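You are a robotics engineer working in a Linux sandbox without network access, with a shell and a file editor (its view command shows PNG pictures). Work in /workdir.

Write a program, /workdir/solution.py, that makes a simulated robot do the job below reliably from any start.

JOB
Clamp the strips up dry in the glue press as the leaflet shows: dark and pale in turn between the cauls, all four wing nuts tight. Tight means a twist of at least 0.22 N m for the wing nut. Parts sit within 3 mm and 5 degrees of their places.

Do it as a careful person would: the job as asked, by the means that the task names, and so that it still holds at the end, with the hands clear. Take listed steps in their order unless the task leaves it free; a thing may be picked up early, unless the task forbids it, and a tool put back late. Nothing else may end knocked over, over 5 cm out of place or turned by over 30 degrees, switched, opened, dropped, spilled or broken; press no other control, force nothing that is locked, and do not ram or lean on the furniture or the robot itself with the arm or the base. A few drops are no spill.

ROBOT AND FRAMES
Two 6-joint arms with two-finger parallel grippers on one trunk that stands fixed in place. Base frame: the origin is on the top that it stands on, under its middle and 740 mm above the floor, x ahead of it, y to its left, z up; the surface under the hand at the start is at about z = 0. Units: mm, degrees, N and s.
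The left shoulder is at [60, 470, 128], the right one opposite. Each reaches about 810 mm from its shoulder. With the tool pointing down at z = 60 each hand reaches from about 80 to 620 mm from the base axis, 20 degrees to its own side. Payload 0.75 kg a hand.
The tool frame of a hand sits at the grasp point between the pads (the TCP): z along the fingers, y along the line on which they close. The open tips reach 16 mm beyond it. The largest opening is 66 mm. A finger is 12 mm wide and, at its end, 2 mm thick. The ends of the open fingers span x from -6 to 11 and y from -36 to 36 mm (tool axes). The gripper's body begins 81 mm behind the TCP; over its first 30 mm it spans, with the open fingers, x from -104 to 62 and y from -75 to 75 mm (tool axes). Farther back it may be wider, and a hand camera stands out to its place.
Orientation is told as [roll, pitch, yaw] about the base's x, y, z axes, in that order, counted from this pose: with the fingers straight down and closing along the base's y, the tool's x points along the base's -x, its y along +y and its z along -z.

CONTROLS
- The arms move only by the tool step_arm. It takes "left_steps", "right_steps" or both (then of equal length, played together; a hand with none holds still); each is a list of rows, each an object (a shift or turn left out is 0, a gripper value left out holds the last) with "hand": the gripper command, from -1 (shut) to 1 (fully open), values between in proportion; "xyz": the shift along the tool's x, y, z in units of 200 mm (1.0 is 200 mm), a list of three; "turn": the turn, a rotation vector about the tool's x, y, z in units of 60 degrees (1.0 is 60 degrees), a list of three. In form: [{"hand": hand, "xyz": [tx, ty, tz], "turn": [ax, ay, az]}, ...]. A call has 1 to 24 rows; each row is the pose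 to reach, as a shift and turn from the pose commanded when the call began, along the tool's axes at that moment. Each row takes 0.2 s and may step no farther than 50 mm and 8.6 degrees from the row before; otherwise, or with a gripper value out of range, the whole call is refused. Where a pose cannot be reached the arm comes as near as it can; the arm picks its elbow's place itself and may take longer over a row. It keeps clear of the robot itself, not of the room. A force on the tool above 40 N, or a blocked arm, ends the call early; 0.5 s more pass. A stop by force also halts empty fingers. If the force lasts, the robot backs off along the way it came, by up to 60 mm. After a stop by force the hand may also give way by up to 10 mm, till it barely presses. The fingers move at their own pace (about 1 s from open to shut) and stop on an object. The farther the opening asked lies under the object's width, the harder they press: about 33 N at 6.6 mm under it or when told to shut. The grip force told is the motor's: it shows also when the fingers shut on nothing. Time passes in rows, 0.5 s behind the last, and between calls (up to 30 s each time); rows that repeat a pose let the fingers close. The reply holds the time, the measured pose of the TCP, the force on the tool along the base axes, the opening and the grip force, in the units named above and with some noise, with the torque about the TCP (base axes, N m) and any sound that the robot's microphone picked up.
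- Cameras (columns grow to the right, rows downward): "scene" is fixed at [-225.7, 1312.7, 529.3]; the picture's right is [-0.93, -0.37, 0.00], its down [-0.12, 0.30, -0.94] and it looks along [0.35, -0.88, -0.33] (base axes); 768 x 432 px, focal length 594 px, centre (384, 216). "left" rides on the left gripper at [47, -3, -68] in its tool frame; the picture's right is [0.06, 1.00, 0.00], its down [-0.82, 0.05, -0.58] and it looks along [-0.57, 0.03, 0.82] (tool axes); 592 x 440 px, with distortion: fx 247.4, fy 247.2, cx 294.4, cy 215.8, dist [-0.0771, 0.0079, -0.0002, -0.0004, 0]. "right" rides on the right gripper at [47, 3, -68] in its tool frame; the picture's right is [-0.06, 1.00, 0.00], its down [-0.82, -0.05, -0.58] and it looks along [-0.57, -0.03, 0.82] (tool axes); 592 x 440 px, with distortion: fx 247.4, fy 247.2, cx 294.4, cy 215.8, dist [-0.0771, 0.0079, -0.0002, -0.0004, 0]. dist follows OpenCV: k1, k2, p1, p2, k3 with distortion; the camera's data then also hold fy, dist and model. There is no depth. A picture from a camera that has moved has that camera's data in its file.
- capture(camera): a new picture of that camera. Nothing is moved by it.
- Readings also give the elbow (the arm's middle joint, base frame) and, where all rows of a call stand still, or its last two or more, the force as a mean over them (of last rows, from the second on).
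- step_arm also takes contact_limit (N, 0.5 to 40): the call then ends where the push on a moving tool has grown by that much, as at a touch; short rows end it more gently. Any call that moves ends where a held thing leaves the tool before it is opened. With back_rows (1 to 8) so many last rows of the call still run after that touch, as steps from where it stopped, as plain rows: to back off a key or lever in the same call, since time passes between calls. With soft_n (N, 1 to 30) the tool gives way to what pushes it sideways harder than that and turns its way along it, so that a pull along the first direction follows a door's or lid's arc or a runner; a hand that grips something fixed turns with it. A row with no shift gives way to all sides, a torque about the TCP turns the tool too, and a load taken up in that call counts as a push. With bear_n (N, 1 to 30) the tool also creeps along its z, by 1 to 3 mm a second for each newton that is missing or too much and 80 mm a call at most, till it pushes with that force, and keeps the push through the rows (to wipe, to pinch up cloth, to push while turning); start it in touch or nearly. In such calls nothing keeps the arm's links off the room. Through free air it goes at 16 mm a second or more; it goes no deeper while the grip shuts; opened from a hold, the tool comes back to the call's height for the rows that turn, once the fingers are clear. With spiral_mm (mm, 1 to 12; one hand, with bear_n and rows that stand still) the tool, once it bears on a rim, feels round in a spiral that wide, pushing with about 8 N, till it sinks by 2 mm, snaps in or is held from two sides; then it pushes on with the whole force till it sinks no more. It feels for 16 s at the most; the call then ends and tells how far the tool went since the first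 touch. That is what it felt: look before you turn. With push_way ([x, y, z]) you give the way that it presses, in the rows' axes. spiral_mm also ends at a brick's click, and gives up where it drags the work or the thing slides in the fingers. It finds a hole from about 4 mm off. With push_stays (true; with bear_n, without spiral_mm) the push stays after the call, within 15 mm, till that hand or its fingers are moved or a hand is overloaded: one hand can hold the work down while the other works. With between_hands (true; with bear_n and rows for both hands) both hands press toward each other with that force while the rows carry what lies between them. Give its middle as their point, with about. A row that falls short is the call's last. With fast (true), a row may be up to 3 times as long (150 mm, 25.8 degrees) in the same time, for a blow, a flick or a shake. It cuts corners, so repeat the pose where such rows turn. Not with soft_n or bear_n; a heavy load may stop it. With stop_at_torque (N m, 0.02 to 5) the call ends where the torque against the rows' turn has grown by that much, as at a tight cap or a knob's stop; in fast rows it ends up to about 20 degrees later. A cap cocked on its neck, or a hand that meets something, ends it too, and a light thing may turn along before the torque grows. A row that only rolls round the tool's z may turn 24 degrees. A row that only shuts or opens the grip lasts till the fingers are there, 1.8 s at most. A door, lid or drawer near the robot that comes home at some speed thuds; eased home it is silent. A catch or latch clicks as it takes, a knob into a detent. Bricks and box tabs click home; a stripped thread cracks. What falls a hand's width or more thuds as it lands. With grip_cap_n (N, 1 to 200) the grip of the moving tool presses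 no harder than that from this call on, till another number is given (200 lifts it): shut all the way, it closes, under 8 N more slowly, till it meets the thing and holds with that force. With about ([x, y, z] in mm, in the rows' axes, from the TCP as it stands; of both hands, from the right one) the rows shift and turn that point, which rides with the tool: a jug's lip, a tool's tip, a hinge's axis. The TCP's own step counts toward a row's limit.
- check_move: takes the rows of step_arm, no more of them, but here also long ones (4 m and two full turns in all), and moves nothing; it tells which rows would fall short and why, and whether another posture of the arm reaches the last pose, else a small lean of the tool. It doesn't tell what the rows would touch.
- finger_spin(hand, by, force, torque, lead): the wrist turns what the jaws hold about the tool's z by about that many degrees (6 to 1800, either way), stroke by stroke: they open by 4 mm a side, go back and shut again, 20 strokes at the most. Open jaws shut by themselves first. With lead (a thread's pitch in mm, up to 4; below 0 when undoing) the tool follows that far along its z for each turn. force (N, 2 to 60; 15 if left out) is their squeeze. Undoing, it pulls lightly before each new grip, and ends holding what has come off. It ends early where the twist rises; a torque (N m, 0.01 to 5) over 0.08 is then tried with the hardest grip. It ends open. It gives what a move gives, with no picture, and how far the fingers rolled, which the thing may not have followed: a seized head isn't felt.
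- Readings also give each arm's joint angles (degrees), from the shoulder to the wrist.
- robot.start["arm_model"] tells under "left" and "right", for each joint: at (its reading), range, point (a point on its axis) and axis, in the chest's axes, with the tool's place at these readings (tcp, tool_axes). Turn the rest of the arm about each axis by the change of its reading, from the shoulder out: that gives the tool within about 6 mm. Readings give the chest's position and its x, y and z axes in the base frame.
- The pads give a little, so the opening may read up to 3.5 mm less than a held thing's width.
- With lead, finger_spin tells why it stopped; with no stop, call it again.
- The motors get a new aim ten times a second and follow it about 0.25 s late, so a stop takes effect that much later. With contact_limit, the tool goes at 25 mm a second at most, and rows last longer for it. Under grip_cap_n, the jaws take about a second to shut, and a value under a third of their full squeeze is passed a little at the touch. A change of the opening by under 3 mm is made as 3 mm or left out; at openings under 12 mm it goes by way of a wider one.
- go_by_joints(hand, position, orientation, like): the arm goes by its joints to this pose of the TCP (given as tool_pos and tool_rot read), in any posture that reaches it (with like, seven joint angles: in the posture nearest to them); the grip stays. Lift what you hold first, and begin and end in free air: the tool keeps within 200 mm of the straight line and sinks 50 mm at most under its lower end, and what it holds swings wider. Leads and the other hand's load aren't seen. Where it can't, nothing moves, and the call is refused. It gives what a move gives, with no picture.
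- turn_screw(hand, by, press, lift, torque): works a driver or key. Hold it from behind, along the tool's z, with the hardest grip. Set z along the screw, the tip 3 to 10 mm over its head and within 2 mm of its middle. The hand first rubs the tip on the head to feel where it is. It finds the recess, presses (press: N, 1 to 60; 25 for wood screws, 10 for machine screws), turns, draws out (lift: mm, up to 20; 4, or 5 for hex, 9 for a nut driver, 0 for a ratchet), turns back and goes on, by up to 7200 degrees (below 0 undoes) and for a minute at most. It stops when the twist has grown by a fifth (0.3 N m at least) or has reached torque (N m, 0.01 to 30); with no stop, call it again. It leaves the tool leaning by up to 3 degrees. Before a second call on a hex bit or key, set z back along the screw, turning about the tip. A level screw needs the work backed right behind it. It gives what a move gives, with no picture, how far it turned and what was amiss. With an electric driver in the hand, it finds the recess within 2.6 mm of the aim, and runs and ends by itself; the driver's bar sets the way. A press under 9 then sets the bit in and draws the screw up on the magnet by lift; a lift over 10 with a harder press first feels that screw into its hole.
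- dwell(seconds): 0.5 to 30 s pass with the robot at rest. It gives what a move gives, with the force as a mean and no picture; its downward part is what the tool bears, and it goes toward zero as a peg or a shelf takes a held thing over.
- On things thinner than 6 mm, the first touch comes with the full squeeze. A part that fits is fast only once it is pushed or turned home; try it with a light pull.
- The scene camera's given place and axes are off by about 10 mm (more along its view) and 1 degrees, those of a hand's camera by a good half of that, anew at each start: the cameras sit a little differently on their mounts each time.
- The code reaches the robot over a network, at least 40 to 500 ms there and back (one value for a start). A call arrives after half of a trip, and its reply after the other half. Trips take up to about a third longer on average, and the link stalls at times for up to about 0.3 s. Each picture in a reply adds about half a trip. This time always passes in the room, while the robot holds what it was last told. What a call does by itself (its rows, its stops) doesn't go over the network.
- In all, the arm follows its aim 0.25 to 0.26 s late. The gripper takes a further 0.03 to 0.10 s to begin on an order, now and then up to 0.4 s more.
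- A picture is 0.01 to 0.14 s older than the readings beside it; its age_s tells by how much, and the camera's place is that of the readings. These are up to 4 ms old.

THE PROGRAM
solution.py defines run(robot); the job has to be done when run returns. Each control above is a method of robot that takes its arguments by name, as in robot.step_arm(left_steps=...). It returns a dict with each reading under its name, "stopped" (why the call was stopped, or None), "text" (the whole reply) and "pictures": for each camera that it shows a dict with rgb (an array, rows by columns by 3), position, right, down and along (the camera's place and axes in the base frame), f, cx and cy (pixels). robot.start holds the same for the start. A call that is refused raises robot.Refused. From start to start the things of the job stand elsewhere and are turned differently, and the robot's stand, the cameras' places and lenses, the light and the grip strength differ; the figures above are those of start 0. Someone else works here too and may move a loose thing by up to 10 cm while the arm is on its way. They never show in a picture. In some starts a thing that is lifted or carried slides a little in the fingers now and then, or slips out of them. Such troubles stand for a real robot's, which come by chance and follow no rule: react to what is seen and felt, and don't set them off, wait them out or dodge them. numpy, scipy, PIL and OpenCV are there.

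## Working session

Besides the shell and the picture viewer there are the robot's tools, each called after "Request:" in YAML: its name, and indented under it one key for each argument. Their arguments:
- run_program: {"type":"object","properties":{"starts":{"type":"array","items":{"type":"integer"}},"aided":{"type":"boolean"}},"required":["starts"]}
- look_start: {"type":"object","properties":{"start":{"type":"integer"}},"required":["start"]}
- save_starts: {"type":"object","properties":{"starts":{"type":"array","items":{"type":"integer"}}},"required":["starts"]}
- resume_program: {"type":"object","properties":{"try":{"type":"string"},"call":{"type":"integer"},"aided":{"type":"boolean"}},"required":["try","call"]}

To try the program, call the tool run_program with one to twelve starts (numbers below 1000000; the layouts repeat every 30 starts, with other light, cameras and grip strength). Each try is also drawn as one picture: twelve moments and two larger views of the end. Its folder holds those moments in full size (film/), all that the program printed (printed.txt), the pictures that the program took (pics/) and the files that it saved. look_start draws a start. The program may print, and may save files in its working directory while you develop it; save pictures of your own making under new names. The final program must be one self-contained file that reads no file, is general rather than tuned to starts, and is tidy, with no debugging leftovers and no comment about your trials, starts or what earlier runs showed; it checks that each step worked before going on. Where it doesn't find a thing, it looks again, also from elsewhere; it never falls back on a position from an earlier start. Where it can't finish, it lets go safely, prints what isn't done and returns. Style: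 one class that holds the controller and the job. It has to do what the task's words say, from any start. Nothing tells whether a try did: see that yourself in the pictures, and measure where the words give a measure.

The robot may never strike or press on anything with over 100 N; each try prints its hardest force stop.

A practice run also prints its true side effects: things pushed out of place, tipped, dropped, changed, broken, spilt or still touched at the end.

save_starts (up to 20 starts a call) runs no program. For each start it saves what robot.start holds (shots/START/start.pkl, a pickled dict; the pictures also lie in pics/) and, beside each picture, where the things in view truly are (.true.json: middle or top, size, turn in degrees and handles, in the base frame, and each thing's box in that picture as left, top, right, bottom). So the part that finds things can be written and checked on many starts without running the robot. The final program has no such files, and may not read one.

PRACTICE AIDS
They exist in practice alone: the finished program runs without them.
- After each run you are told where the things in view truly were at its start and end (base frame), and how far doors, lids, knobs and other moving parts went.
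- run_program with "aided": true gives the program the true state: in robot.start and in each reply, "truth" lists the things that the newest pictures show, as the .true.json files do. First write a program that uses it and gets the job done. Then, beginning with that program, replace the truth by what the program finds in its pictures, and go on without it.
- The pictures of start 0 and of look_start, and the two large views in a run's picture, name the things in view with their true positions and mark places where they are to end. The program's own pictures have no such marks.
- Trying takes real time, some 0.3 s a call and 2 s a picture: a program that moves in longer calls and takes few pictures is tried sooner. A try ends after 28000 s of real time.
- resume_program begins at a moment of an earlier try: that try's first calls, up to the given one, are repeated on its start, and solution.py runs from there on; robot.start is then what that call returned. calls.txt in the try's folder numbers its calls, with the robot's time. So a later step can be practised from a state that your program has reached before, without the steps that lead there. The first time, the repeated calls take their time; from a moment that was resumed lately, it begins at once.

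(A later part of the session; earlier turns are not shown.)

Request:
run_program:
  starts: [68,73,64,61,66,33]

```text
start 68: the program ran to its end; ended at 2452 s after 1276 calls; force stops 0; side effects: none; picture: runs/055_start68/film.png
truly, at the start (base frame, mm): green caul middle [258.0, 168.0, 6.0], turned -7.0 degrees; dark strip middle [238.0, 252.0, 5.0], turned 0.0 degrees; pale strip middle [252.0, -266.0, 5.0], turned -3.0 degrees; dark strip middle [158.0, 345.0, 5.0], turned 15.0 degrees; pale strip middle [288.0, -334.0, 5.0], turned 0.0 degrees; dark strip middle [367.0, 506.0, 5.0], turned 157.0 degrees; pale strip middle [325.0, -451.0, 5.0], turned 31.0 degrees; green caul middle [210.0, -180.0, 6.0], turned 7.0 degrees; cross batten middle [454.0, 312.0, 8.0], turned -57.0 degrees; cross batten middle [357.0, -2.0, 8.0], turned -98.0 degrees; guide pin middle [448.0, 140.0, 54.0], turned -90.0 degrees; guide pin middle [448.0, -140.0, 54.0], turned -90.0 degrees; wide washer middle [420.0, 93.0, 28.0], turned -90.0 degrees; wide washer middle [420.0, 31.0, 28.0], turned -90.0 degrees; wide washer middle [420.0, -31.0, 28.0], turned -90.0 degrees; wide washer middle [420.0, -93.0, 28.0], turned -90.0 degrees
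truly, at the end (base frame, mm): green caul middle [245.0, 0.0, 105.0], turned -90.0 degrees; dark strip middle [244.0, -1.0, 45.0], turned -90.0 degrees; pale strip middle [244.0, 0.0, 54.0], turned 90.0 degrees; dark strip middle [245.0, 0.0, 84.0], turned 90.0 degrees; pale strip middle [245.0, 0.0, 74.0], turned 90.0 degrees; dark strip middle [244.0, 0.0, 64.0], turned 90.0 degrees; pale strip middle [245.0, -1.0, 94.0], turned 90.0 degrees; green caul middle [244.0, 0.0, 34.0], turned 90.0 degrees; cross batten middle [243.0, -65.0, 119.0], turned 0.0 degrees; cross batten middle [244.0, 64.0, 119.0], turned 0.0 degrees; guide pin middle [244.0, 88.0, 57.0], turned -57.0 degrees; wide washer middle [201.0, 65.0, 128.0], turned -22.0 degrees; wide washer middle [284.0, 64.0, 128.0], turned -24.0 degrees; wide washer middle [201.0, -64.0, 128.0], turned 158.0 degrees; wing nut middle [285.0, -64.0, 141.0], turned 174.0 degrees; wing nut middle [201.0, -64.0, 141.0], turned -82.0 degrees
found pale strip 198 moved [ 82.01 -14.49  -0.14] lean 1 placed False
   [249] !! stopped in row 17 (left hand): the held thing left the tool; the commanded pose is now the measured one | ['heard: thud']
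Trying again, as the left arm was stopped.
found dark strip 258 moved [  22.19   33.59 -131.58] lean 11 placed False
>> slid 325 dark strip asked [ 38.69 -21.98  -0.25] got [  6.19 -21.08  -0.11] open 40
   [1073] !! stopped in row 18 (right hand): the held thing left the tool; the commanded pose is now the measured one | []
>> twists [0.47, 0.42, 0.36, 0.44] z [130.4, 129.5, 130.4, 130.5]
Done: the strips are clamped up and all four wing nuts are tight.
end: stage 23 call 1276 pics 263 wall 1613 cpu 312

start 73: the program ran to its end; ended at 2671 s after 1197 calls; force stops 0; side effects: none; picture: runs/055_start73/film.png
truly, at the start (base frame, mm): green caul middle [169.0, 89.0, 6.0], turned 0.0 degrees; dark strip middle [244.0, 158.0, 5.0], turned 2.0 degrees; pale strip middle [280.0, -357.0, 5.0], turned 4.0 degrees; dark strip middle [182.0, 267.0, 5.0], turned 8.0 degrees; pale strip middle [363.0, -464.0, 5.0], turned 10.0 degrees; dark strip middle [424.0, 313.0, 5.0], turned -174.0 degrees; pale strip middle [263.0, -576.0, 5.0], turned 162.0 degrees; green caul middle [264.0, -287.0, 6.0], turned -2.0 degrees; cross batten middle [331.0, 12.0, 8.0], turned -86.0 degrees; cross batten middle [338.0, -146.0, 8.0], turned -109.0 degrees; guide pin middle [448.0, 40.0, 54.0], turned -90.0 degrees; guide pin middle [448.0, -240.0, 54.0], turned -90.0 degrees; wide washer middle [420.0, -7.0, 28.0], turned -90.0 degrees; wide washer middle [420.0, -69.0, 28.0], turned -90.0 degrees; wide washer middle [420.0, -131.0, 28.0], turned -90.0 degrees; wide washer middle [420.0, -193.0, 28.0], turned -90.0 degrees
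truly, at the end (base frame, mm): green caul middle [245.0, -100.0, 105.0], turned -90.0 degrees; dark strip middle [244.0, -100.0, 45.0], turned -90.0 degrees; pale strip middle [244.0, -100.0, 54.0], turned 90.0 degrees; dark strip middle [245.0, -99.0, 64.0], turned -90.0 degrees; pale strip middle [245.0, -100.0, 74.0], turned 90.0 degrees; dark strip middle [245.0, -100.0, 84.0], turned -90.0 degrees; pale strip middle [245.0, -100.0, 94.0], turned -90.0 degrees; green caul middle [244.0, -100.0, 34.0], turned 90.0 degrees; cross batten middle [243.0, -35.0, 119.0], turned 0.0 degrees; cross batten middle [243.0, -164.0, 119.0], turned -179.0 degrees; wide washer middle [201.0, -36.0, 128.0], turned -21.0 degrees; wide washer middle [284.0, -36.0, 128.0], turned -158.0 degrees; wide washer middle [284.0, -165.0, 128.0], turned 157.0 degrees; wide washer middle [201.0, -164.0, 128.0], turned 159.0 degrees; wing nut middle [201.0, -36.0, 141.0], turned -15.0 degrees; wing nut middle [285.0, -164.0, 141.0], turned -17.0 degrees
   [275] !! stopped in row 7 (left hand): the held thing left the tool; the commanded pose is now the measured one | []
Trying again, as the left arm was stopped.
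found dark strip 284 moved [ -1.2   -1.58 -36.31] lean 3 placed False
   [358] !! stopped in row 6 (right hand): the held thing left the tool; the commanded pose is now the measured one | []
Trying again, as the right arm was stopped.
found green caul 368 moved [ -4.02   0.86 -93.72] lean 2 placed False
>> slid 431 cross batten asked [13.36 -7.62  0.  ] got [ 4.02 -2.22  0.05] open 40
found wing nut 867 moved [-0.61  7.62  8.44] lean 90 placed False
   [1040] !! stopped in row 13 (right hand): the held thing left the tool; the commanded pose is now the measured one | []
>> twists [0.39, 0.36, 0.36, 0.38] z [129.5, 129.8, 131.0, 128.9]
Done: the strips are clamped up and all four wing nuts are tight.
end: stage 23 call 1197 pics 267 wall 1753 cpu 453

start 64: the program ran to its end; ended at 2637 s after 1103 calls; force stops 0; side effects: none; picture: runs/055_start64/film.png
truly, at the start (base frame, mm): green caul middle [321.0, 190.0, 6.0], turned 0.0 degrees; dark strip middle [288.0, 253.0, 5.0], turned -1.0 degrees; pale strip middle [294.0, -244.0, 5.0], turned 1.0 degrees; dark strip middle [217.0, 328.0, 5.0], turned -7.0 degrees; pale strip middle [174.0, -326.0, 5.0], turned -8.0 degrees; dark strip middle [312.0, 431.0, 5.0], turned -2.0 degrees; pale strip middle [274.0, -484.0, 5.0], turned 89.0 degrees; green caul middle [205.0, -158.0, 6.0], turned -10.0 degrees; cross batten middle [364.0, 82.0, 8.0], turned -87.0 degrees; cross batten middle [358.0, -99.0, 8.0], turned -97.0 degrees; guide pin middle [455.0, 130.0, 54.0], turned -89.0 degrees; guide pin middle [458.0, -149.0, 54.0], turned -89.0 degrees; wide washer middle [427.0, 83.0, 28.0], turned -89.0 degrees; wide washer middle [428.0, 21.0, 28.0], turned -89.0 degrees; wide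 washer middle [429.0, -41.0, 28.0], turned -89.0 degrees; wide washer middle [429.0, -103.0, 28.0], turned -89.0 degrees
truly, at the end (base frame, mm): green caul middle [243.0, 1.0, 34.0], turned -90.0 degrees; dark strip middle [243.0, 0.0, 45.0], turned -90.0 degrees; pale strip middle [242.0, 1.0, 54.0], turned 90.0 degrees; dark strip middle [242.0, 0.0, 64.0], turned -90.0 degrees; pale strip middle [242.0, 1.0, 74.0], turned -90.0 degrees; dark strip middle [243.0, 0.0, 84.0], turned -90.0 degrees; pale strip middle [243.0, 1.0, 94.0], turned 90.0 degrees; green caul middle [242.0, 1.0, 105.0], turned 90.0 degrees; cross batten middle [243.0, 65.0, 119.0], turned 180.0 degrees; cross batten middle [244.0, -64.0, 119.0], turned 0.0 degrees; guide pin middle [243.0, 88.0, 57.0], turned -56.0 degrees; wide washer middle [201.0, 64.0, 128.0], turned 39.0 degrees; wide washer middle [284.0, 64.0, 128.0], turned -4.0 degrees; wide washer middle [201.0, -65.0, 128.0], turned 176.0 degrees; wide washer middle [284.0, -64.0, 128.0], turned 176.0 degrees; wing nut middle [201.0, 64.0, 141.0], turned -149.0 degrees
>> slid 323 green caul asked [  0.23 -45.18  -0.14] got [ -0.96 -27.86   0.14] open 40
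   [901] !! stopped in row 10 (left hand): the held thing left the tool; the commanded pose is now the measured one | []
   [907] !! stopped in row 12 (left hand): the held thing left the tool; the commanded pose is now the measured one | []
   [962] !! stopped in row 15 (right hand): the held thing left the tool; the commanded pose is now the measured one | []
>> twists [0.43, 0.5, 0.44, 0.56] z [130.9, 130.4, 129.5, 129.6]
Done: the strips are clamped up and all four wing nuts are tight.
end: stage 23 call 1103 pics 246 wall 1573 cpu 278

start 61: the program ran to its end; ended at 2544 s after 1119 calls; force stops 0; side effects: none; picture: runs/055_start61/film.png
truly, at the start (base frame, mm): green caul middle [256.0, 131.0, 6.0], turned 3.0 degrees; dark strip middle [341.0, 204.0, 5.0], turned 1.0 degrees; pale strip middle [338.0, -310.0, 5.0], turned 0.0 degrees; dark strip middle [334.0, 282.0, 5.0], turned 0.0 degrees; pale strip middle [336.0, -382.0, 5.0], turned 6.0 degrees; dark strip middle [341.0, 460.0, 5.0], turned 16.0 degrees; pale strip middle [349.0, -506.0, 5.0], turned -9.0 degrees; green caul middle [335.0, -235.0, 6.0], turned 5.0 degrees; cross batten middle [395.0, -121.0, 8.0], turned 106.0 degrees; cross batten middle [501.0, -361.0, 8.0], turned 90.0 degrees; guide pin middle [498.0, 90.0, 54.0], turned -90.0 degrees; guide pin middle [498.0, -190.0, 54.0], turned -90.0 degrees; wide washer middle [470.0, 43.0, 28.0], turned -90.0 degrees; wide washer middle [470.0, -19.0, 28.0], turned -90.0 degrees; wide washer middle [470.0, -81.0, 28.0], turned -90.0 degrees; wide washer middle [470.0, -143.0, 28.0], turned -90.0 degrees
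truly, at the end (base frame, mm): green caul middle [294.0, -51.0, 34.0], turned -90.0 degrees; dark strip middle [294.0, -51.0, 45.0], turned -90.0 degrees; pale strip middle [294.0, -51.0, 54.0], turned 90.0 degrees; dark strip middle [293.0, -51.0, 64.0], turned -90.0 degrees; pale strip middle [294.0, -51.0, 74.0], turned 90.0 degrees; dark strip middle [293.0, -50.0, 84.0], turned -91.0 degrees; pale strip middle [293.0, -51.0, 94.0], turned 90.0 degrees; green caul middle [294.0, -51.0, 105.0], turned 90.0 degrees; cross batten middle [294.0, 13.0, 119.0], turned 0.0 degrees; cross batten middle [293.0, -114.0, 119.0], turned 0.0 degrees; guide pin middle [293.0, 38.0, 57.0], turned -124.0 degrees; wide washer middle [251.0, 13.0, 128.0], turned -27.0 degrees; wide washer middle [335.0, 14.0, 128.0], turned -157.0 degrees; wide washer middle [334.0, -114.0, 128.0], turned -153.0 degrees; wide washer middle [250.0, -115.0, 128.0], turned -158.0 degrees; wing nut middle [335.0, 14.0, 141.0], turned 28.0 degrees
>> twists [0.43, 0.45, 0.4, 0.39] z [130.3, 130.5, 129.8, 129.6]
Done: the strips are clamped up and all four wing nuts are tight.
end: stage 23 call 1119 pics 252 wall 1508 cpu 315

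start 66: the program ran to its end; ended at 2099 s after 1078 calls; force stops 0; side effects: none; picture: runs/055_start66/film.png
truly, at the start (base frame, mm): green caul middle [281.0, 189.0, 6.0], turned -1.0 degrees; dark strip middle [269.0, 263.0, 5.0], turned 6.0 degrees; pale strip middle [318.0, -271.0, 5.0], turned -2.0 degrees; dark strip middle [338.0, 334.0, 5.0], turned 0.0 degrees; pale strip middle [338.0, -334.0, 5.0], turned 0.0 degrees; dark strip middle [383.0, 498.0, 5.0], turned -28.0 degrees; pale strip middle [314.0, -464.0, 5.0], turned 135.0 degrees; green caul middle [298.0, -194.0, 6.0], turned -3.0 degrees; cross batten middle [407.0, 74.0, 8.0], turned -83.0 degrees; cross batten middle [389.0, -65.0, 8.0], turned -72.0 degrees; guide pin middle [500.0, 128.0, 54.0], turned -89.0 degrees; guide pin middle [506.0, -152.0, 54.0], turned -89.0 degrees; wide washer middle [473.0, 81.0, 28.0], turned -89.0 degrees; wide washer middle [475.0, 19.0, 28.0], turned -89.0 degrees; wide washer middle [476.0, -43.0, 28.0], turned -89.0 degrees; wide washer middle [477.0, -105.0, 28.0], turned -89.0 degrees
truly, at the end (base frame, mm): green caul middle [293.0, 0.0, 34.0], turned -90.0 degrees; dark strip middle [293.0, -1.0, 45.0], turned -90.0 degrees; pale strip middle [293.0, 0.0, 54.0], turned 90.0 degrees; dark strip middle [293.0, 0.0, 64.0], turned -90.0 degrees; pale strip middle [293.0, 0.0, 74.0], turned 90.0 degrees; dark strip middle [293.0, 0.0, 84.0], turned -90.0 degrees; pale strip middle [294.0, 0.0, 94.0], turned -90.0 degrees; green caul middle [294.0, -1.0, 105.0], turned 90.0 degrees; cross batten middle [293.0, 63.0, 119.0], turned 180.0 degrees; cross batten middle [293.0, -65.0, 119.0], turned -1.0 degrees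; guide pin middle [293.0, 88.0, 57.0], turned -56.0 degrees; wide washer middle [251.0, 63.0, 128.0], turned -18.0 degrees; wide washer middle [334.0, 63.0, 128.0], turned -22.0 degrees; wide washer middle [251.0, -65.0, 128.0], turned -158.0 degrees; wing nut middle [251.0, 64.0, 141.0], turned 14.0 degrees; wing nut middle [335.0, 64.0, 141.0], turned 28.0 degrees
   [956] !! stopped in row 12 (left hand): the held thing left the tool; the commanded pose is now the measured one | []
>> twists [0.36, 0.37, 0.38, 0.4] z [129.8, 130.0, 129.5, 130.4]
Done: the strips are clamped up and all four wing nuts are tight.
end: stage 23 call 1078 pics 241 wall 1315 cpu 252

start 33: the program ran to its end; ended at 2291 s after 1109 calls; force stops 0; side effects: none; picture: runs/055_start33/film.png
truly, at the start (base frame, mm): green caul middle [307.0, 190.0, 6.0], turned -2.0 degrees; dark strip middle [331.0, 254.0, 5.0], turned 1.0 degrees; pale strip middle [338.0, -260.0, 5.0], turned 0.0 degrees; dark strip middle [272.0, 341.0, 5.0], turned -173.0 degrees; pale strip middle [384.0, -321.0, 5.0], turned 178.0 degrees; dark strip middle [301.0, 524.0, 5.0], turned 173.0 degrees; pale strip middle [540.0, -426.0, 5.0], turned -21.0 degrees; green caul middle [331.0, -194.0, 6.0], turned -1.0 degrees; cross batten middle [392.0, 71.0, 8.0], turned -73.0 degrees; cross batten middle [379.0, -88.0, 8.0], turned -98.0 degrees; guide pin middle [498.0, 140.0, 54.0], turned -90.0 degrees; guide pin middle [498.0, -140.0, 54.0], turned -90.0 degrees; wide washer middle [470.0, 93.0, 28.0], turned -90.0 degrees; wide washer middle [470.0, 31.0, 28.0], turned -90.0 degrees; wide washer middle [470.0, -31.0, 28.0], turned -90.0 degrees; wide washer middle [470.0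, -93.0, 28.0], turned -90.0 degrees
truly, at the end (base frame, mm): green caul middle [292.0, 0.0, 34.0], turned -90.0 degrees; dark strip middle [292.0, -1.0, 45.0], turned -90.0 degrees; pale strip middle [293.0, -1.0, 54.0], turned 90.0 degrees; dark strip middle [292.0, -1.0, 64.0], turned 90.0 degrees; pale strip middle [293.0, -1.0, 74.0], turned -89.0 degrees; dark strip middle [292.0, -1.0, 84.0], turned 90.0 degrees; pale strip middle [293.0, 0.0, 94.0], turned 90.0 degrees; green caul middle [293.0, 0.0, 105.0], turned 90.0 degrees; cross batten middle [293.0, 64.0, 119.0], turned 1.0 degrees; cross batten middle [293.0, -65.0, 119.0], turned 180.0 degrees; guide pin middle [293.0, 88.0, 57.0], turned -33.0 degrees; wide washer middle [251.0, 64.0, 128.0], turned -29.0 degrees; wide washer middle [335.0, 64.0, 128.0], turned -27.0 degrees; wide washer middle [334.0, -64.0, 128.0], turned -152.0 degrees; wing nut middle [251.0, 64.0, 141.0], turned 30.0 degrees; wing nut middle [335.0, -64.0, 141.0], turned -86.0 degrees
found dark strip 251 moved [-53.62 -15.11  -0.36] lean 4 placed False
>> slid 421 cross batten asked [ 22.81 -38.94   0.14] got [ 10.99 -20.25  -0.05] open 40
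>> twists [0.36, 0.38, 0.38, 0.55] z [130.1, 129.7, 130.3, 128.8]
Done: the strips are clamped up and all four wing nuts are tight.
end: stage 23 call 1109 pics 254 wall 1579 cpu 428
```

```bash
cd /workdir; rm -rf src_055; cp -r src src_055; df -h /workdir | tail -1; du -sh runs
```

```text
/dev/vda        252G   12G   70G  15% /
11G	runs
```

Request:
run_program:
  starts: [20,21,22,23,24,25,26,27,28,29]

```text
start 20: the program ran to its end; ended at 2233 s after 1069 calls; force stops 0; side effects: none; picture: runs/056_start20/film.png
truly, at the start (base frame, mm): green caul middle [270.0, 93.0, 6.0], turned 3.0 degrees; dark strip middle [341.0, 165.0, 5.0], turned -177.0 degrees; pale strip middle [323.0, -363.0, 5.0], turned -3.0 degrees; dark strip middle [288.0, 234.0, 5.0], turned 0.0 degrees; pale strip middle [298.0, -454.0, 5.0], turned 3.0 degrees; dark strip middle [271.0, 338.0, 5.0], turned 2.0 degrees; pale strip middle [258.0, -561.0, 5.0], turned 173.0 degrees; green caul middle [223.0, -286.0, 6.0], turned -6.0 degrees; cross batten middle [339.0, -23.0, 8.0], turned -76.0 degrees; cross batten middle [334.0, -173.0, 8.0], turned -80.0 degrees; guide pin middle [449.0, -6.0, 54.0], turned -90.0 degrees; guide pin middle [451.0, -286.0, 54.0], turned -90.0 degrees; wide washer middle [421.0, -53.0, 28.0], turned -90.0 degrees; wide washer middle [422.0, -115.0, 28.0], turned -90.0 degrees; wide washer middle [422.0, -177.0, 28.0], turned -90.0 degrees; wide washer middle [422.0, -239.0, 28.0], turned -90.0 degrees
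truly, at the end (base frame, mm): green caul middle [243.0, -98.0, 105.0], turned -90.0 degrees; dark strip middle [243.0, -99.0, 45.0], turned 90.0 degrees; pale strip middle [243.0, -99.0, 54.0], turned 90.0 degrees; dark strip middle [243.0, -99.0, 64.0], turned -90.0 degrees; pale strip middle [243.0, -99.0, 74.0], turned 90.0 degrees; dark strip middle [242.0, -99.0, 84.0], turned -90.0 degrees; pale strip middle [242.0, -98.0, 94.0], turned -90.0 degrees; green caul middle [244.0, -99.0, 34.0], turned 90.0 degrees; cross batten middle [243.0, -35.0, 119.0], turned 0.0 degrees; cross batten middle [243.0, -164.0, 119.0], turned -1.0 degrees; wide washer middle [201.0, -35.0, 128.0], turned -153.0 degrees; wide washer middle [285.0, -35.0, 128.0], turned -153.0 degrees; wide washer middle [201.0, -164.0, 128.0], turned -157.0 degrees; wide washer middle [284.0, -164.0, 128.0], turned -155.0 degrees; wing nut middle [201.0, -36.0, 141.0], turned -15.0 degrees; wing nut middle [285.0, -36.0, 141.0], turned -30.0 degrees
>> twists [0.36, 0.43, 0.38, 0.44] z [129.9, 131.0, 130.1, 130.2]
Done: the strips are clamped up and all four wing nuts are tight.
end: stage 23 call 1069 pics 240 wall 2391 cpu 354

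start 21: the program ran to its end; ended at 2974 s after 1295 calls; force stops 0; side effects: none; picture: runs/056_start21/film.png
truly, at the start (base frame, mm): green caul middle [288.0, 186.0, 6.0], turned 0.0 degrees; dark strip middle [265.0, 256.0, 5.0], turned -3.0 degrees; pale strip middle [385.0, -269.0, 5.0], turned 3.0 degrees; dark strip middle [288.0, 334.0, 5.0], turned 0.0 degrees; pale strip middle [266.0, -341.0, 5.0], turned 0.0 degrees; dark strip middle [279.0, 458.0, 5.0], turned -19.0 degrees; pale strip middle [428.0, -473.0, 5.0], turned 130.0 degrees; green caul middle [256.0, -180.0, 6.0], turned -2.0 degrees; cross batten middle [341.0, 63.0, 8.0], turned -94.0 degrees; cross batten middle [345.0, -75.0, 8.0], turned -90.0 degrees; guide pin middle [448.0, 140.0, 54.0], turned -90.0 degrees; guide pin middle [448.0, -140.0, 54.0], turned -90.0 degrees; wide washer middle [420.0, 93.0, 28.0], turned -90.0 degrees; wide washer middle [420.0, 31.0, 28.0], turned -90.0 degrees; wide washer middle [420.0, -31.0, 28.0], turned -90.0 degrees; wide washer middle [420.0, -93.0, 28.0], turned -90.0 degrees
truly, at the end (base frame, mm): green caul middle [241.0, -1.0, 105.0], turned -90.0 degrees; dark strip middle [242.0, -1.0, 45.0], turned -90.0 degrees; pale strip middle [242.0, -1.0, 54.0], turned 90.0 degrees; dark strip middle [242.0, -1.0, 64.0], turned -90.0 degrees; pale strip middle [242.0, 0.0, 74.0], turned 90.0 degrees; dark strip middle [241.0, -1.0, 84.0], turned -90.0 degrees; pale strip middle [242.0, 0.0, 94.0], turned -90.0 degrees; green caul middle [243.0, 0.0, 34.0], turned 90.0 degrees; cross batten middle [243.0, 63.0, 119.0], turned 180.0 degrees; cross batten middle [244.0, -65.0, 119.0], turned 0.0 degrees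; guide pin middle [242.0, 88.0, 57.0], turned -56.0 degrees; wide washer middle [201.0, 63.0, 128.0], turned 41.0 degrees; wide washer middle [284.0, 64.0, 128.0], turned -5.0 degrees; wide washer middle [285.0, -64.0, 128.0], turned 177.0 degrees; wide washer middle [202.0, -64.0, 128.0], turned 177.0 degrees; wing nut middle [201.0, -64.0, 141.0], turned 4.0 degrees
found wing nut 729 moved [-8.41  2.78  3.77] lean 58 placed False
found wing nut 754 moved [-6.94  2.02  4.26] lean 59 placed False
found wing nut 782 moved [-4.3   7.16  4.07] lean 59 placed False
Trying again, as the wing nut does not go in.
>> twists [0.38, 0.43, 0.4, 0.56] z [129.1, 130.0, 130.6, 129.9]
Done: the strips are clamped up and all four wing nuts are tight.
end: stage 23 call 1295 pics 322 wall 2976 cpu 501

start 22: the program ran to its end; ended at 2273 s after 1034 calls; force stops 0; side effects: none; picture: runs/056_start22/film.png
truly, at the start (base frame, mm): green caul middle [257.0, 184.0, 6.0], turned -4.0 degrees; dark strip middle [302.0, 267.0, 5.0], turned -1.0 degrees; pale strip middle [223.0, -271.0, 5.0], turned 2.0 degrees; dark strip middle [288.0, 334.0, 5.0], turned 0.0 degrees; pale strip middle [248.0, -358.0, 5.0], turned 0.0 degrees; dark strip middle [470.0, 390.0, 5.0], turned -98.0 degrees; pale strip middle [364.0, -436.0, 5.0], turned -6.0 degrees; green caul middle [176.0, -169.0, 6.0], turned 5.0 degrees; cross batten middle [338.0, 79.0, 8.0], turned -91.0 degrees; cross batten middle [341.0, -139.0, 8.0], turned -90.0 degrees; guide pin middle [448.0, 140.0, 54.0], turned -90.0 degrees; guide pin middle [448.0, -140.0, 54.0], turned -90.0 degrees; wide washer middle [420.0, 93.0, 28.0], turned -90.0 degrees; wide washer middle [420.0, 31.0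, 28.0], turned -90.0 degrees; wide washer middle [420.0, -31.0, 28.0], turned -90.0 degrees; wide washer middle [420.0, -93.0, 28.0], turned -90.0 degrees
truly, at the end (base frame, mm): green caul middle [242.0, 1.0, 105.0], turned 90.0 degrees; dark strip middle [243.0, 0.0, 45.0], turned -90.0 degrees; pale strip middle [242.0, 0.0, 54.0], turned 90.0 degrees; dark strip middle [242.0, 0.0, 64.0], turned -90.0 degrees; pale strip middle [242.0, 1.0, 74.0], turned 90.0 degrees; dark strip middle [242.0, 0.0, 84.0], turned -90.0 degrees; pale strip middle [242.0, 1.0, 94.0], turned 90.0 degrees; green caul middle [243.0, 0.0, 34.0], turned 90.0 degrees; cross batten middle [243.0, 63.0, 119.0], turned -180.0 degrees; cross batten middle [242.0, -63.0, 119.0], turned 180.0 degrees; guide pin middle [242.0, 88.0, 57.0], turned -56.0 degrees; wide washer middle [201.0, 64.0, 128.0], turned -23.0 degrees; wide washer middle [284.0, 64.0, 128.0], turned -24.0 degrees; wide washer middle [201.0, -63.0, 128.0], turned 157.0 degrees; wing nut middle [201.0, 64.0, 141.0], turned 15.0 degrees; wing nut middle [285.0, 64.0, 141.0], turned -30.0 degrees
>> twists [0.38, 0.44, 0.43, 0.37] z [130.1, 129.5, 130.6, 128.4]
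Done: the strips are clamped up and all four wing nuts are tight.
end: stage 23 call 1034 pics 239 wall 2050 cpu 266

start 23: the program ran to its end; ended at 2124 s after 1067 calls; force stops 0; side effects: none; picture: runs/056_start23/film.png
truly, at the start (base frame, mm): green caul middle [234.0, 180.0, 6.0], turned 1.0 degrees; dark strip middle [267.0, 258.0, 5.0], turned 0.0 degrees; pale strip middle [265.0, -261.0, 5.0], turned -2.0 degrees; dark strip middle [282.0, 345.0, 5.0], turned 4.0 degrees; pale strip middle [270.0, -331.0, 5.0], turned -1.0 degrees; dark strip middle [326.0, 459.0, 5.0], turned -17.0 degrees; pale strip middle [254.0, -487.0, 5.0], turned 68.0 degrees; green caul middle [278.0, -171.0, 6.0], turned 2.0 degrees; cross batten middle [342.0, 36.0, 8.0], turned -77.0 degrees; cross batten middle [535.0, -300.0, 8.0], turned 95.0 degrees; guide pin middle [459.0, 169.0, 54.0], turned -92.0 degrees; guide pin middle [450.0, -111.0, 54.0], turned -92.0 degrees; wide washer middle [429.0, 123.0, 28.0], turned -92.0 degrees; wide washer middle [427.0, 61.0, 28.0], turned -92.0 degrees; wide washer middle [425.0, -1.0, 28.0], turned -92.0 degrees; wide washer middle [423.0, -63.0, 28.0], turned -92.0 degrees
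truly, at the end (base frame, mm): green caul middle [243.0, -1.0, 34.0], turned -90.0 degrees; dark strip middle [243.0, 0.0, 45.0], turned -90.0 degrees; pale strip middle [244.0, 0.0, 54.0], turned 90.0 degrees; dark strip middle [243.0, -1.0, 64.0], turned -90.0 degrees; pale strip middle [244.0, 1.0, 74.0], turned 90.0 degrees; dark strip middle [244.0, 1.0, 84.0], turned -90.0 degrees; pale strip middle [244.0, 0.0, 94.0], turned -90.0 degrees; green caul middle [244.0, 0.0, 105.0], turned 90.0 degrees; cross batten middle [244.0, 64.0, 119.0], turned 0.0 degrees; cross batten middle [243.0, -65.0, 119.0], turned 0.0 degrees; guide pin middle [244.0, 88.0, 57.0], turned -79.0 degrees; wide washer middle [284.0, -64.0, 128.0], turned -42.0 degrees; wide washer middle [201.0, 65.0, 128.0], turned -29.0 degrees; wide washer middle [284.0, 64.0, 128.0], turned -29.0 degrees; wide washer middle [201.0, -63.0, 128.0], turned 152.0 degrees; wing nut middle [201.0, 64.0, 141.0], turned 15.0 degrees
found green caul 150 moved [-80.39 -24.16  -0.29] lean 2 placed False
>> twists [0.38, 0.38, 0.37, 0.45] z [129.8, 130.8, 129.7, 128.8]
Done: the strips are clamped up and all four wing nuts are tight.
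end: stage 23 call 1067 pics 241 wall 2177 cpu 325

start 24: the program ran to its end; ended at 4650 s after 1864 calls; force stops 0; side effects: none; picture: runs/056_start24/film.png
truly, at the start (base frame, mm): green caul middle [231.0, 126.0, 6.0], turned -4.0 degrees; dark strip middle [273.0, 201.0, 5.0], turned -3.0 degrees; pale strip middle [288.0, -310.0, 5.0], turned 0.0 degrees; dark strip middle [250.0, 321.0, 5.0], turned 11.0 degrees; pale strip middle [335.0, -384.0, 5.0], turned 2.0 degrees; dark strip middle [308.0, 421.0, 5.0], turned -3.0 degrees; pale strip middle [351.0, -530.0, 5.0], turned 133.0 degrees; green caul middle [317.0, -253.0, 6.0], turned 180.0 degrees; cross batten middle [477.0, 258.0, 8.0], turned 117.0 degrees; cross batten middle [340.0, -137.0, 8.0], turned -101.0 degrees; guide pin middle [445.0, 88.0, 54.0], turned -90.0 degrees; guide pin middle [444.0, -192.0, 54.0], turned -90.0 degrees; wide washer middle [417.0, 41.0, 28.0], turned -90.0 degrees; wide washer middle [417.0, -21.0, 28.0], turned -90.0 degrees; wide washer middle [417.0, -83.0, 28.0], turned -90.0 degrees; wide washer middle [416.0, -145.0, 28.0], turned -90.0 degrees
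truly, at the end (base frame, mm): green caul middle [244.0, -51.0, 34.0], turned -90.0 degrees; dark strip middle [244.0, -50.0, 45.0], turned -90.0 degrees; pale strip middle [244.0, -51.0, 54.0], turned 90.0 degrees; dark strip middle [244.0, -50.0, 64.0], turned -90.0 degrees; pale strip middle [245.0, -50.0, 74.0], turned 90.0 degrees; dark strip middle [244.0, -51.0, 84.0], turned -90.0 degrees; pale strip middle [244.0, -51.0, 94.0], turned -90.0 degrees; green caul middle [244.0, -51.0, 105.0], turned -90.0 degrees; cross batten middle [244.0, -113.0, 119.0], turned -180.0 degrees; cross batten middle [243.0, 13.0, 119.0], turned 0.0 degrees; guide pin middle [244.0, 37.0, 57.0], turned -101.0 degrees; wide washer middle [201.0, 14.0, 128.0], turned -22.0 degrees; wide washer middle [284.0, 14.0, 128.0], turned -24.0 degrees; wide washer middle [201.0, -114.0, 128.0], turned 159.0 degrees; wide washer middle [285.0, -114.0, 128.0], turned 158.0 degrees; wing nut middle [201.0, 14.0, 141.0], turned -1.0 degrees
Trying again, as the hand did not get a cross batten.
Trying again, as the hand did not get a cross batten.
Trying again, as the hand did not get a cross batten.
>> slid 1128 cross batten asked [ -0.04 -90.58  -0.01] got [-10.48 -17.45  -0.26] open 40
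>> slid 1134 cross batten asked [-45.08 -77.71  -0.05] got [-35.8  -63.06   0.02] open 40
Trying again, as the hand did not get a cross batten.
>> slid 1143 cross batten asked [ -7.75 -12.93  -0.09] got [-1.54 -3.4  -0.01] open 40
   [1658] !! stopped in row 20 (left hand): the held thing left the tool; the commanded pose is now the measured one | []
   [1665] !! stopped in row 22 (left hand): the held thing left the tool; the commanded pose is now the measured one | []
   [1721] !! stopped in row 24 (right hand): the held thing left the tool; the commanded pose is now the measured one | []
>> twists [0.46, 0.4, 0.36, 0.36] z [128.9, 129.9, 130.2, 129.6]
Done: the strips are clamped up and all four wing nuts are tight.
end: stage 23 call 1864 pics 432 wall 5847 cpu 1862

start 25: the program ran to its end; ended at 2177 s after 1158 calls; force stops 0; side effects: none; picture: runs/056_start25/film.png
truly, at the start (base frame, mm): green caul middle [166.0, 168.0, 6.0], turned 17.0 degrees; dark strip middle [288.0, 260.0, 5.0], turned 0.0 degrees; pale strip middle [349.0, -266.0, 5.0], turned -175.0 degrees; dark strip middle [269.0, 321.0, 5.0], turned -179.0 degrees; pale strip middle [249.0, -378.0, 5.0], turned 1.0 degrees; dark strip middle [243.0, 475.0, 5.0], turned 74.0 degrees; pale strip middle [294.0, -455.0, 5.0], turned 3.0 degrees; green caul middle [216.0, -172.0, 6.0], turned -5.0 degrees; cross batten middle [425.0, 193.0, 8.0], turned 165.0 degrees; cross batten middle [353.0, -57.0, 8.0], turned -98.0 degrees; guide pin middle [451.0, 128.0, 54.0], turned -89.0 degrees; guide pin middle [454.0, -152.0, 54.0], turned -89.0 degrees; wide washer middle [423.0, 80.0, 28.0], turned -89.0 degrees; wide washer middle [424.0, 18.0, 28.0], turned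 -89.0 degrees; wide washer middle [425.0, -44.0, 28.0], turned -89.0 degrees; wide washer middle [426.0, -106.0, 28.0], turned -89.0 degrees
truly, at the end (base frame, mm): green caul middle [245.0, 0.0, 105.0], turned 90.0 degrees; dark strip middle [244.0, 0.0, 45.0], turned -90.0 degrees; pale strip middle [244.0, 0.0, 54.0], turned -90.0 degrees; dark strip middle [245.0, 0.0, 64.0], turned 90.0 degrees; pale strip middle [245.0, 0.0, 74.0], turned 90.0 degrees; dark strip middle [245.0, 0.0, 84.0], turned -90.0 degrees; pale strip middle [245.0, -1.0, 94.0], turned 90.0 degrees; green caul middle [243.0, 0.0, 34.0], turned 90.0 degrees; cross batten middle [243.0, -64.0, 119.0], turned -179.0 degrees; cross batten middle [243.0, 64.0, 119.0], turned 179.0 degrees; guide pin middle [244.0, 88.0, 57.0], turned -57.0 degrees; wide washer middle [201.0, 64.0, 128.0], turned 12.0 degrees; wide washer middle [285.0, 65.0, 128.0], turned -23.0 degrees; wide washer middle [201.0, -64.0, 128.0], turned -159.0 degrees; wide washer middle [284.0, -64.0, 128.0], turned -156.0 degrees; wing nut middle [201.0, 64.0, 141.0], turned 14.0 degrees
>> slid 287 dark strip asked [29.64  0.48 -0.34] got [19.76 -0.5   0.  ] open 40
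>> twists [0.5, 0.55, 0.38, 0.43] z [130.0, 130.4, 129.6, 129.7]
Done: the strips are clamped up and all four wing nuts are tight.
end: stage 23 call 1158 pics 245 wall 2123 cpu 276

start 26: the program ran to its end; ended at 2661 s after 958 calls; force stops 0; side effects: none; picture: runs/056_start26/film.png
truly, at the start (base frame, mm): green caul middle [288.0, 86.0, 6.0], turned 0.0 degrees; dark strip middle [261.0, 149.0, 5.0], turned 0.0 degrees; pale strip middle [236.0, -368.0, 5.0], turned 4.0 degrees; dark strip middle [193.0, 229.0, 5.0], turned 1.0 degrees; pale strip middle [288.0, -434.0, 5.0], turned 0.0 degrees; dark strip middle [234.0, 338.0, 5.0], turned 3.0 degrees; pale strip middle [442.0, -522.0, 5.0], turned 86.0 degrees; green caul middle [286.0, -280.0, 6.0], turned -5.0 degrees; cross batten middle [340.0, -39.0, 8.0], turned -82.0 degrees; cross batten middle [353.0, -174.0, 8.0], turned -90.0 degrees; guide pin middle [448.0, 40.0, 54.0], turned -90.0 degrees; guide pin middle [448.0, -240.0, 54.0], turned -90.0 degrees; wide washer middle [420.0, -7.0, 28.0], turned -90.0 degrees; wide washer middle [420.0, -69.0, 28.0], turned -90.0 degrees; wide washer middle [420.0, -131.0, 28.0], turned -90.0 degrees; wide washer middle [420.0, -193.0, 28.0], turned -90.0 degrees
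truly, at the end (base frame, mm): green caul middle [288.0, 86.0, 6.0], turned 0.0 degrees; dark strip middle [244.0, -98.0, 45.0], turned -91.0 degrees; pale strip middle [245.0, -97.0, 55.0], turned 89.0 degrees; dark strip middle [228.0, -30.0, 65.0], turned -59.0 degrees; pale strip middle [246.0, -96.0, 85.0], turned 88.0 degrees; dark strip middle [246.0, -96.0, 75.0], turned 89.0 degrees; pale strip middle [442.0, -522.0, 5.0], turned 86.0 degrees; green caul middle [244.0, -99.0, 34.0], turned 90.0 degrees; cross batten middle [340.0, -39.0, 8.0], turned -82.0 degrees; cross batten middle [353.0, -174.0, 8.0], turned -90.0 degrees; guide pin middle [246.0, -9.0, 58.0], turned -124.0 degrees; guide pin middle [243.0, -186.0, 57.0], turned -102.0 degrees; wide washer middle [420.0, -7.0, 28.0], turned -90.0 degrees; wide washer middle [420.0, -69.0, 28.0], turned -90.0 degrees; wide washer middle [420.0, -131.0, 28.0], turned -90.0 degrees; wide washer middle [420.0, -193.0, 28.0], turned -90.0 degrees
Trying again, as a pose is out of reach.
Trying again, as a pose is out of reach.
   [232] !! stopped in row 20 (left hand): the held thing left the tool; the commanded pose is now the measured one | []
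Trying again, as the left arm was stopped.
found dark strip 242 moved [  -2.23   23.01 -130.87] lean 32 placed False
Trying again, as the dark strip is not seen in its place.
found dark strip 307 moved [ 1.58 -2.08  4.96] lean 11 placed True
Trying again, as the pale strip does not go in.
Trying again, as a dark strip is lost.
found dark strip 544 moved [-1.02 -0.68 -9.4 ] lean 4 placed False
found dark strip 553 moved [ 0.3   0.42 -0.96] lean 1 placed False
>> slid 561 dark strip asked [-14.7   26.68   0.25] got [-8.32 14.59  0.03] open 4
>> slid 572 dark strip asked [-90.7    0.92   0.07] got [ -17.83 -101.73    0.07] open 4
Trying again, as a dark strip is lost.
Trying again, as a dark strip is lost.
Trying again, as a dark strip is lost.
Trying again, as a dark strip is lost.
Not done, as a dark strip is lost: stack of cauls and strips, cross battens, washers, wing nuts, tightening.
end: stage 9 call 958 pics 345 wall 5967 cpu 2924

start 27: the program ran to its end; ended at 1748 s after 651 calls; force stops 0; side effects: none; picture: runs/056_start27/film.png
truly, at the start (base frame, mm): green caul middle [317.0, 95.0, 6.0], turned 3.0 degrees; dark strip middle [345.0, 168.0, 5.0], turned 1.0 degrees; pale strip middle [363.0, -352.0, 5.0], turned 0.0 degrees; dark strip middle [354.0, 265.0, 5.0], turned -3.0 degrees; pale strip middle [378.0, -470.0, 5.0], turned 9.0 degrees; dark strip middle [399.0, 409.0, 5.0], turned -163.0 degrees; pale strip middle [248.0, -575.0, 5.0], turned -6.0 degrees; green caul middle [336.0, -285.0, 6.0], turned -2.0 degrees; cross batten middle [373.0, -23.0, 8.0], turned -90.0 degrees; cross batten middle [390.0, -174.0, 8.0], turned -80.0 degrees; guide pin middle [498.0, 40.0, 54.0], turned -90.0 degrees; guide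 pin middle [498.0, -240.0, 54.0], turned -90.0 degrees; wide washer middle [470.0, -7.0, 28.0], turned -90.0 degrees; wide washer middle [470.0, -69.0, 28.0], turned -90.0 degrees; wide washer middle [470.0, -131.0, 28.0], turned -90.0 degrees; wide washer middle [470.0, -193.0, 28.0], turned -90.0 degrees
truly, at the end (base frame, mm): green caul middle [295.0, -100.0, 106.0], turned -90.0 degrees; dark strip middle [294.0, -100.0, 45.0], turned -90.0 degrees; pale strip middle [294.0, -100.0, 55.0], turned 90.0 degrees; dark strip middle [294.0, -100.0, 65.0], turned -90.0 degrees; pale strip middle [294.0, -100.0, 75.0], turned 90.0 degrees; dark strip middle [294.0, -99.0, 85.0], turned 90.0 degrees; pale strip middle [295.0, -100.0, 95.0], turned 90.0 degrees; green caul middle [294.0, -100.0, 34.0], turned 90.0 degrees; cross batten middle [391.0, -21.0, 14.0], turned -86.0 degrees; cross batten middle [294.0, -37.0, 120.0], turned 180.0 degrees; guide pin middle [294.0, -12.0, 57.0], turned -101.0 degrees; guide pin middle [294.0, -188.0, 57.0], turned -102.0 degrees; wide washer middle [470.0, -7.0, 28.0], turned -90.0 degrees; wide washer middle [470.0, -69.0, 28.0], turned -90.0 degrees; wide washer middle [470.0, -131.0, 28.0], turned -90.0 degrees; wide washer middle [470.0, -193.0, 28.0], turned -90.0 degrees
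found cross batten 460 moved [-28.5  625.69   5.25] lean 24 placed False
>> slid 460 cross batten asked [30.41  0.17  0.17] got [ -7.21 625.81   5.36] open 4
found cross batten 471 moved [122.45  -0.98  -4.9 ] lean 22 placed False
found cross batten 549 moved [-122.      1.78    3.75] lean 24 placed False
found cross batten 560 moved [121.92  -1.54  -4.15] lean 22 placed False
found cross batten 638 moved [-148.08 -769.81   11.58] lean 1 placed False
Trying again, as there is no way to take a cross batten.
Trying again, as there is no way to take a cross batten.
Trying again, as there is no way to take a cross batten.
Trying again, as there is no way to take a cross batten.
Trying again, as there is no way to take a cross batten.
Not done, as there is no way to take a cross batten: cross battens, washers, wing nuts, tightening.
end: stage 13 call 651 pics 220 wall 4030 cpu 1349

start 28: the program ran to its end; ended at 3313 s after 1486 calls; force stops 0; side effects: none; picture: runs/056_start28/film.png
truly, at the start (base frame, mm): green caul middle [324.0, 124.0, 6.0], turned 0.0 degrees; dark strip middle [330.0, 194.0, 5.0], turned -1.0 degrees; pale strip middle [328.0, -320.0, 5.0], turned 2.0 degrees; dark strip middle [290.0, 289.0, 5.0], turned 8.0 degrees; pale strip middle [387.0, -398.0, 5.0], turned 0.0 degrees; dark strip middle [290.0, 438.0, 5.0], turned -171.0 degrees; pale strip middle [326.0, -524.0, 5.0], turned -179.0 degrees; green caul middle [315.0, -227.0, 6.0], turned -4.0 degrees; cross batten middle [525.0, 233.0, 8.0], turned 113.0 degrees; cross batten middle [397.0, -75.0, 8.0], turned -81.0 degrees; guide pin middle [498.0, 90.0, 54.0], turned -90.0 degrees; guide pin middle [498.0, -190.0, 54.0], turned -90.0 degrees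; wide washer middle [470.0, 43.0, 28.0], turned -90.0 degrees; wide washer middle [470.0, -19.0, 28.0], turned -90.0 degrees; wide washer middle [470.0, -81.0, 28.0], turned -90.0 degrees; wide washer middle [470.0, -143.0, 28.0], turned -90.0 degrees
truly, at the end (base frame, mm): green caul middle [293.0, -49.0, 34.0], turned 90.0 degrees; dark strip middle [293.0, -49.0, 45.0], turned -90.0 degrees; pale strip middle [294.0, -50.0, 54.0], turned 90.0 degrees; dark strip middle [294.0, -49.0, 64.0], turned -90.0 degrees; pale strip middle [294.0, -49.0, 74.0], turned 90.0 degrees; dark strip middle [294.0, -48.0, 84.0], turned 90.0 degrees; pale strip middle [293.0, -49.0, 94.0], turned -90.0 degrees; green caul middle [293.0, -49.0, 105.0], turned 90.0 degrees; cross batten middle [293.0, -114.0, 119.0], turned 0.0 degrees; cross batten middle [294.0, 14.0, 119.0], turned -179.0 degrees; guide pin middle [293.0, 39.0, 57.0], turned -124.0 degrees; wide washer middle [251.0, 14.0, 128.0], turned -22.0 degrees; wide washer middle [334.0, 14.0, 128.0], turned -157.0 degrees; wide washer middle [251.0, -114.0, 128.0], turned 158.0 degrees; wing nut middle [335.0, 14.0, 141.0], turned 13.0 degrees; wing nut middle [251.0, 14.0, 141.0], turned -89.0 degrees
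Trying again, as the dark strip is not seen in its place.
found dark strip 222 moved [ 0.21  1.83 -0.07] lean 1 placed True
Trying again, as the dark strip is not seen in its place.
found dark strip 232 moved [-0.19  0.33  0.34] lean 1 placed True
   [572] !! stopped in row 8 (left hand): the held thing left the tool; the commanded pose is now the measured one | []
Trying again, as the left arm was stopped.
found cross batten 581 moved [ -0.95  -1.7  -34.04] lean 2 placed False
   [612] !! stopped in row 6 (left hand): the held thing left the tool; the commanded pose is now the measured one | []
Trying again, as the left arm was stopped.
found cross batten 621 moved [ -0.6   -0.49 -33.93] lean 1 placed False
>> slid 690 cross batten asked [-44.9  -78.17  -0.04] got [-35.54 -59.61  -0.01] open 40
>> slid 696 cross batten asked [-12.99  -7.51   0.02] got [-0.2  -0.08  0.07] open 40
>> slid 702 cross batten asked [-13.01  -7.23   0.  ] got [-0.68 -0.04  0.06] open 40
>> slid 708 cross batten asked [-13.13  -7.42   0.02] got [-0.18 -0.11  0.05] open 40
>> slid 714 cross batten asked [-13.13  -7.56   0.01] got [-0.57 -1.   -0.04] open 40
   [1082] !! stopped in row 8 (right hand): the held thing left the tool; the commanded pose is now the measured one | []
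Trying again, as the right arm was stopped.
found wing nut 1095 moved [  0.74   1.77 -36.96] lean 1 placed False
   [1327] !! stopped in row 6 (left hand): the held thing left the tool; the commanded pose is now the measured one | []
   [1335] !! stopped in row 19 (left hand): the held thing left the tool; the commanded pose is now the measured one | []
   [1412] !! stopped in row 15 (right hand): the held thing left the tool; the commanded pose is now the measured one | []
>> twists [0.42, 0.5, 0.37, 0.37] z [129.9, 130.4, 129.2, 129.4]
Done: the strips are clamped up and all four wing nuts are tight.
end: stage 23 call 1486 pics 336 wall 4363 cpu 1028

start 29: the program ran to its end; ended at 2672 s after 1109 calls; force stops 0; side effects: none; picture: runs/056_start29/film.png
truly, at the start (base frame, mm): green caul middle [282.0, 86.0, 6.0], turned -1.0 degrees; dark strip middle [330.0, 161.0, 5.0], turned 1.0 degrees; pale strip middle [318.0, -361.0, 5.0], turned -6.0 degrees; dark strip middle [275.0, 241.0, 5.0], turned -7.0 degrees; pale strip middle [295.0, -433.0, 5.0], turned -1.0 degrees; dark strip middle [288.0, 376.0, 5.0], turned 178.0 degrees; pale strip middle [248.0, -570.0, 5.0], turned 54.0 degrees; green caul middle [177.0, -285.0, 6.0], turned -1.0 degrees; cross batten middle [334.0, -30.0, 8.0], turned -86.0 degrees; cross batten middle [358.0, -163.0, 8.0], turned -95.0 degrees; guide pin middle [448.0, 40.0, 54.0], turned -90.0 degrees; guide pin middle [448.0, -240.0, 54.0], turned -90.0 degrees; wide washer middle [420.0, -7.0, 28.0], turned -90.0 degrees; wide washer middle [420.0, -69.0, 28.0], turned -90.0 degrees; wide washer middle [420.0, -131.0, 28.0], turned -90.0 degrees; wide washer middle [420.0, -193.0, 28.0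], turned -90.0 degrees
truly, at the end (base frame, mm): green caul middle [244.0, -100.0, 34.0], turned -90.0 degrees; dark strip middle [243.0, -101.0, 45.0], turned -90.0 degrees; pale strip middle [244.0, -100.0, 54.0], turned 90.0 degrees; dark strip middle [244.0, -101.0, 64.0], turned -90.0 degrees; pale strip middle [244.0, -100.0, 74.0], turned 90.0 degrees; dark strip middle [245.0, -100.0, 84.0], turned 90.0 degrees; pale strip middle [245.0, -100.0, 94.0], turned 90.0 degrees; green caul middle [245.0, -101.0, 105.0], turned 90.0 degrees; cross batten middle [243.0, -165.0, 119.0], turned 1.0 degrees; cross batten middle [243.0, -35.0, 119.0], turned -180.0 degrees; wide washer middle [201.0, -37.0, 128.0], turned -154.0 degrees; wide washer middle [285.0, -36.0, 128.0], turned -154.0 degrees; wide washer middle [285.0, -165.0, 128.0], turned -154.0 degrees; wide washer middle [201.0, -165.0, 128.0], turned -163.0 degrees; wing nut middle [201.0, -36.0, 141.0], turned -58.0 degrees; wing nut middle [285.0, -36.0, 141.0], turned -30.0 degrees
found pale strip 198 moved [45.47 14.23  0.09] lean 2 placed False
>> slid 407 cross batten asked [15.43  0.19  0.05] got [ 5.98  5.35 -0.07] open 40
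>> slid 415 cross batten asked [13.1   7.44  0.26] got [ 2.02 -3.17 -0.01] open 4
>> slid 422 cross batten asked [  7.31 -13.04  -0.09] got [-0.61 -3.04  0.06] open 40
>> slid 428 cross batten asked [12.96 -7.53  0.02] got [ 1.61  1.18 -0.  ] open 40
>> slid 434 cross batten asked [  7.5  -13.02   0.01] got [ 0.08 -1.35  0.03] open 40
>> slid 440 cross batten asked [  7.46 -12.96   0.02] got [ 0.02 -0.51 -0.01] open 40
>> twists [0.38, 0.36, 0.48, 0.36] z [128.8, 130.0, 128.7, 129.7]
Done: the strips are clamped up and all four wing nuts are tight.
end: stage 23 call 1109 pics 258 wall 4096 cpu 985
```

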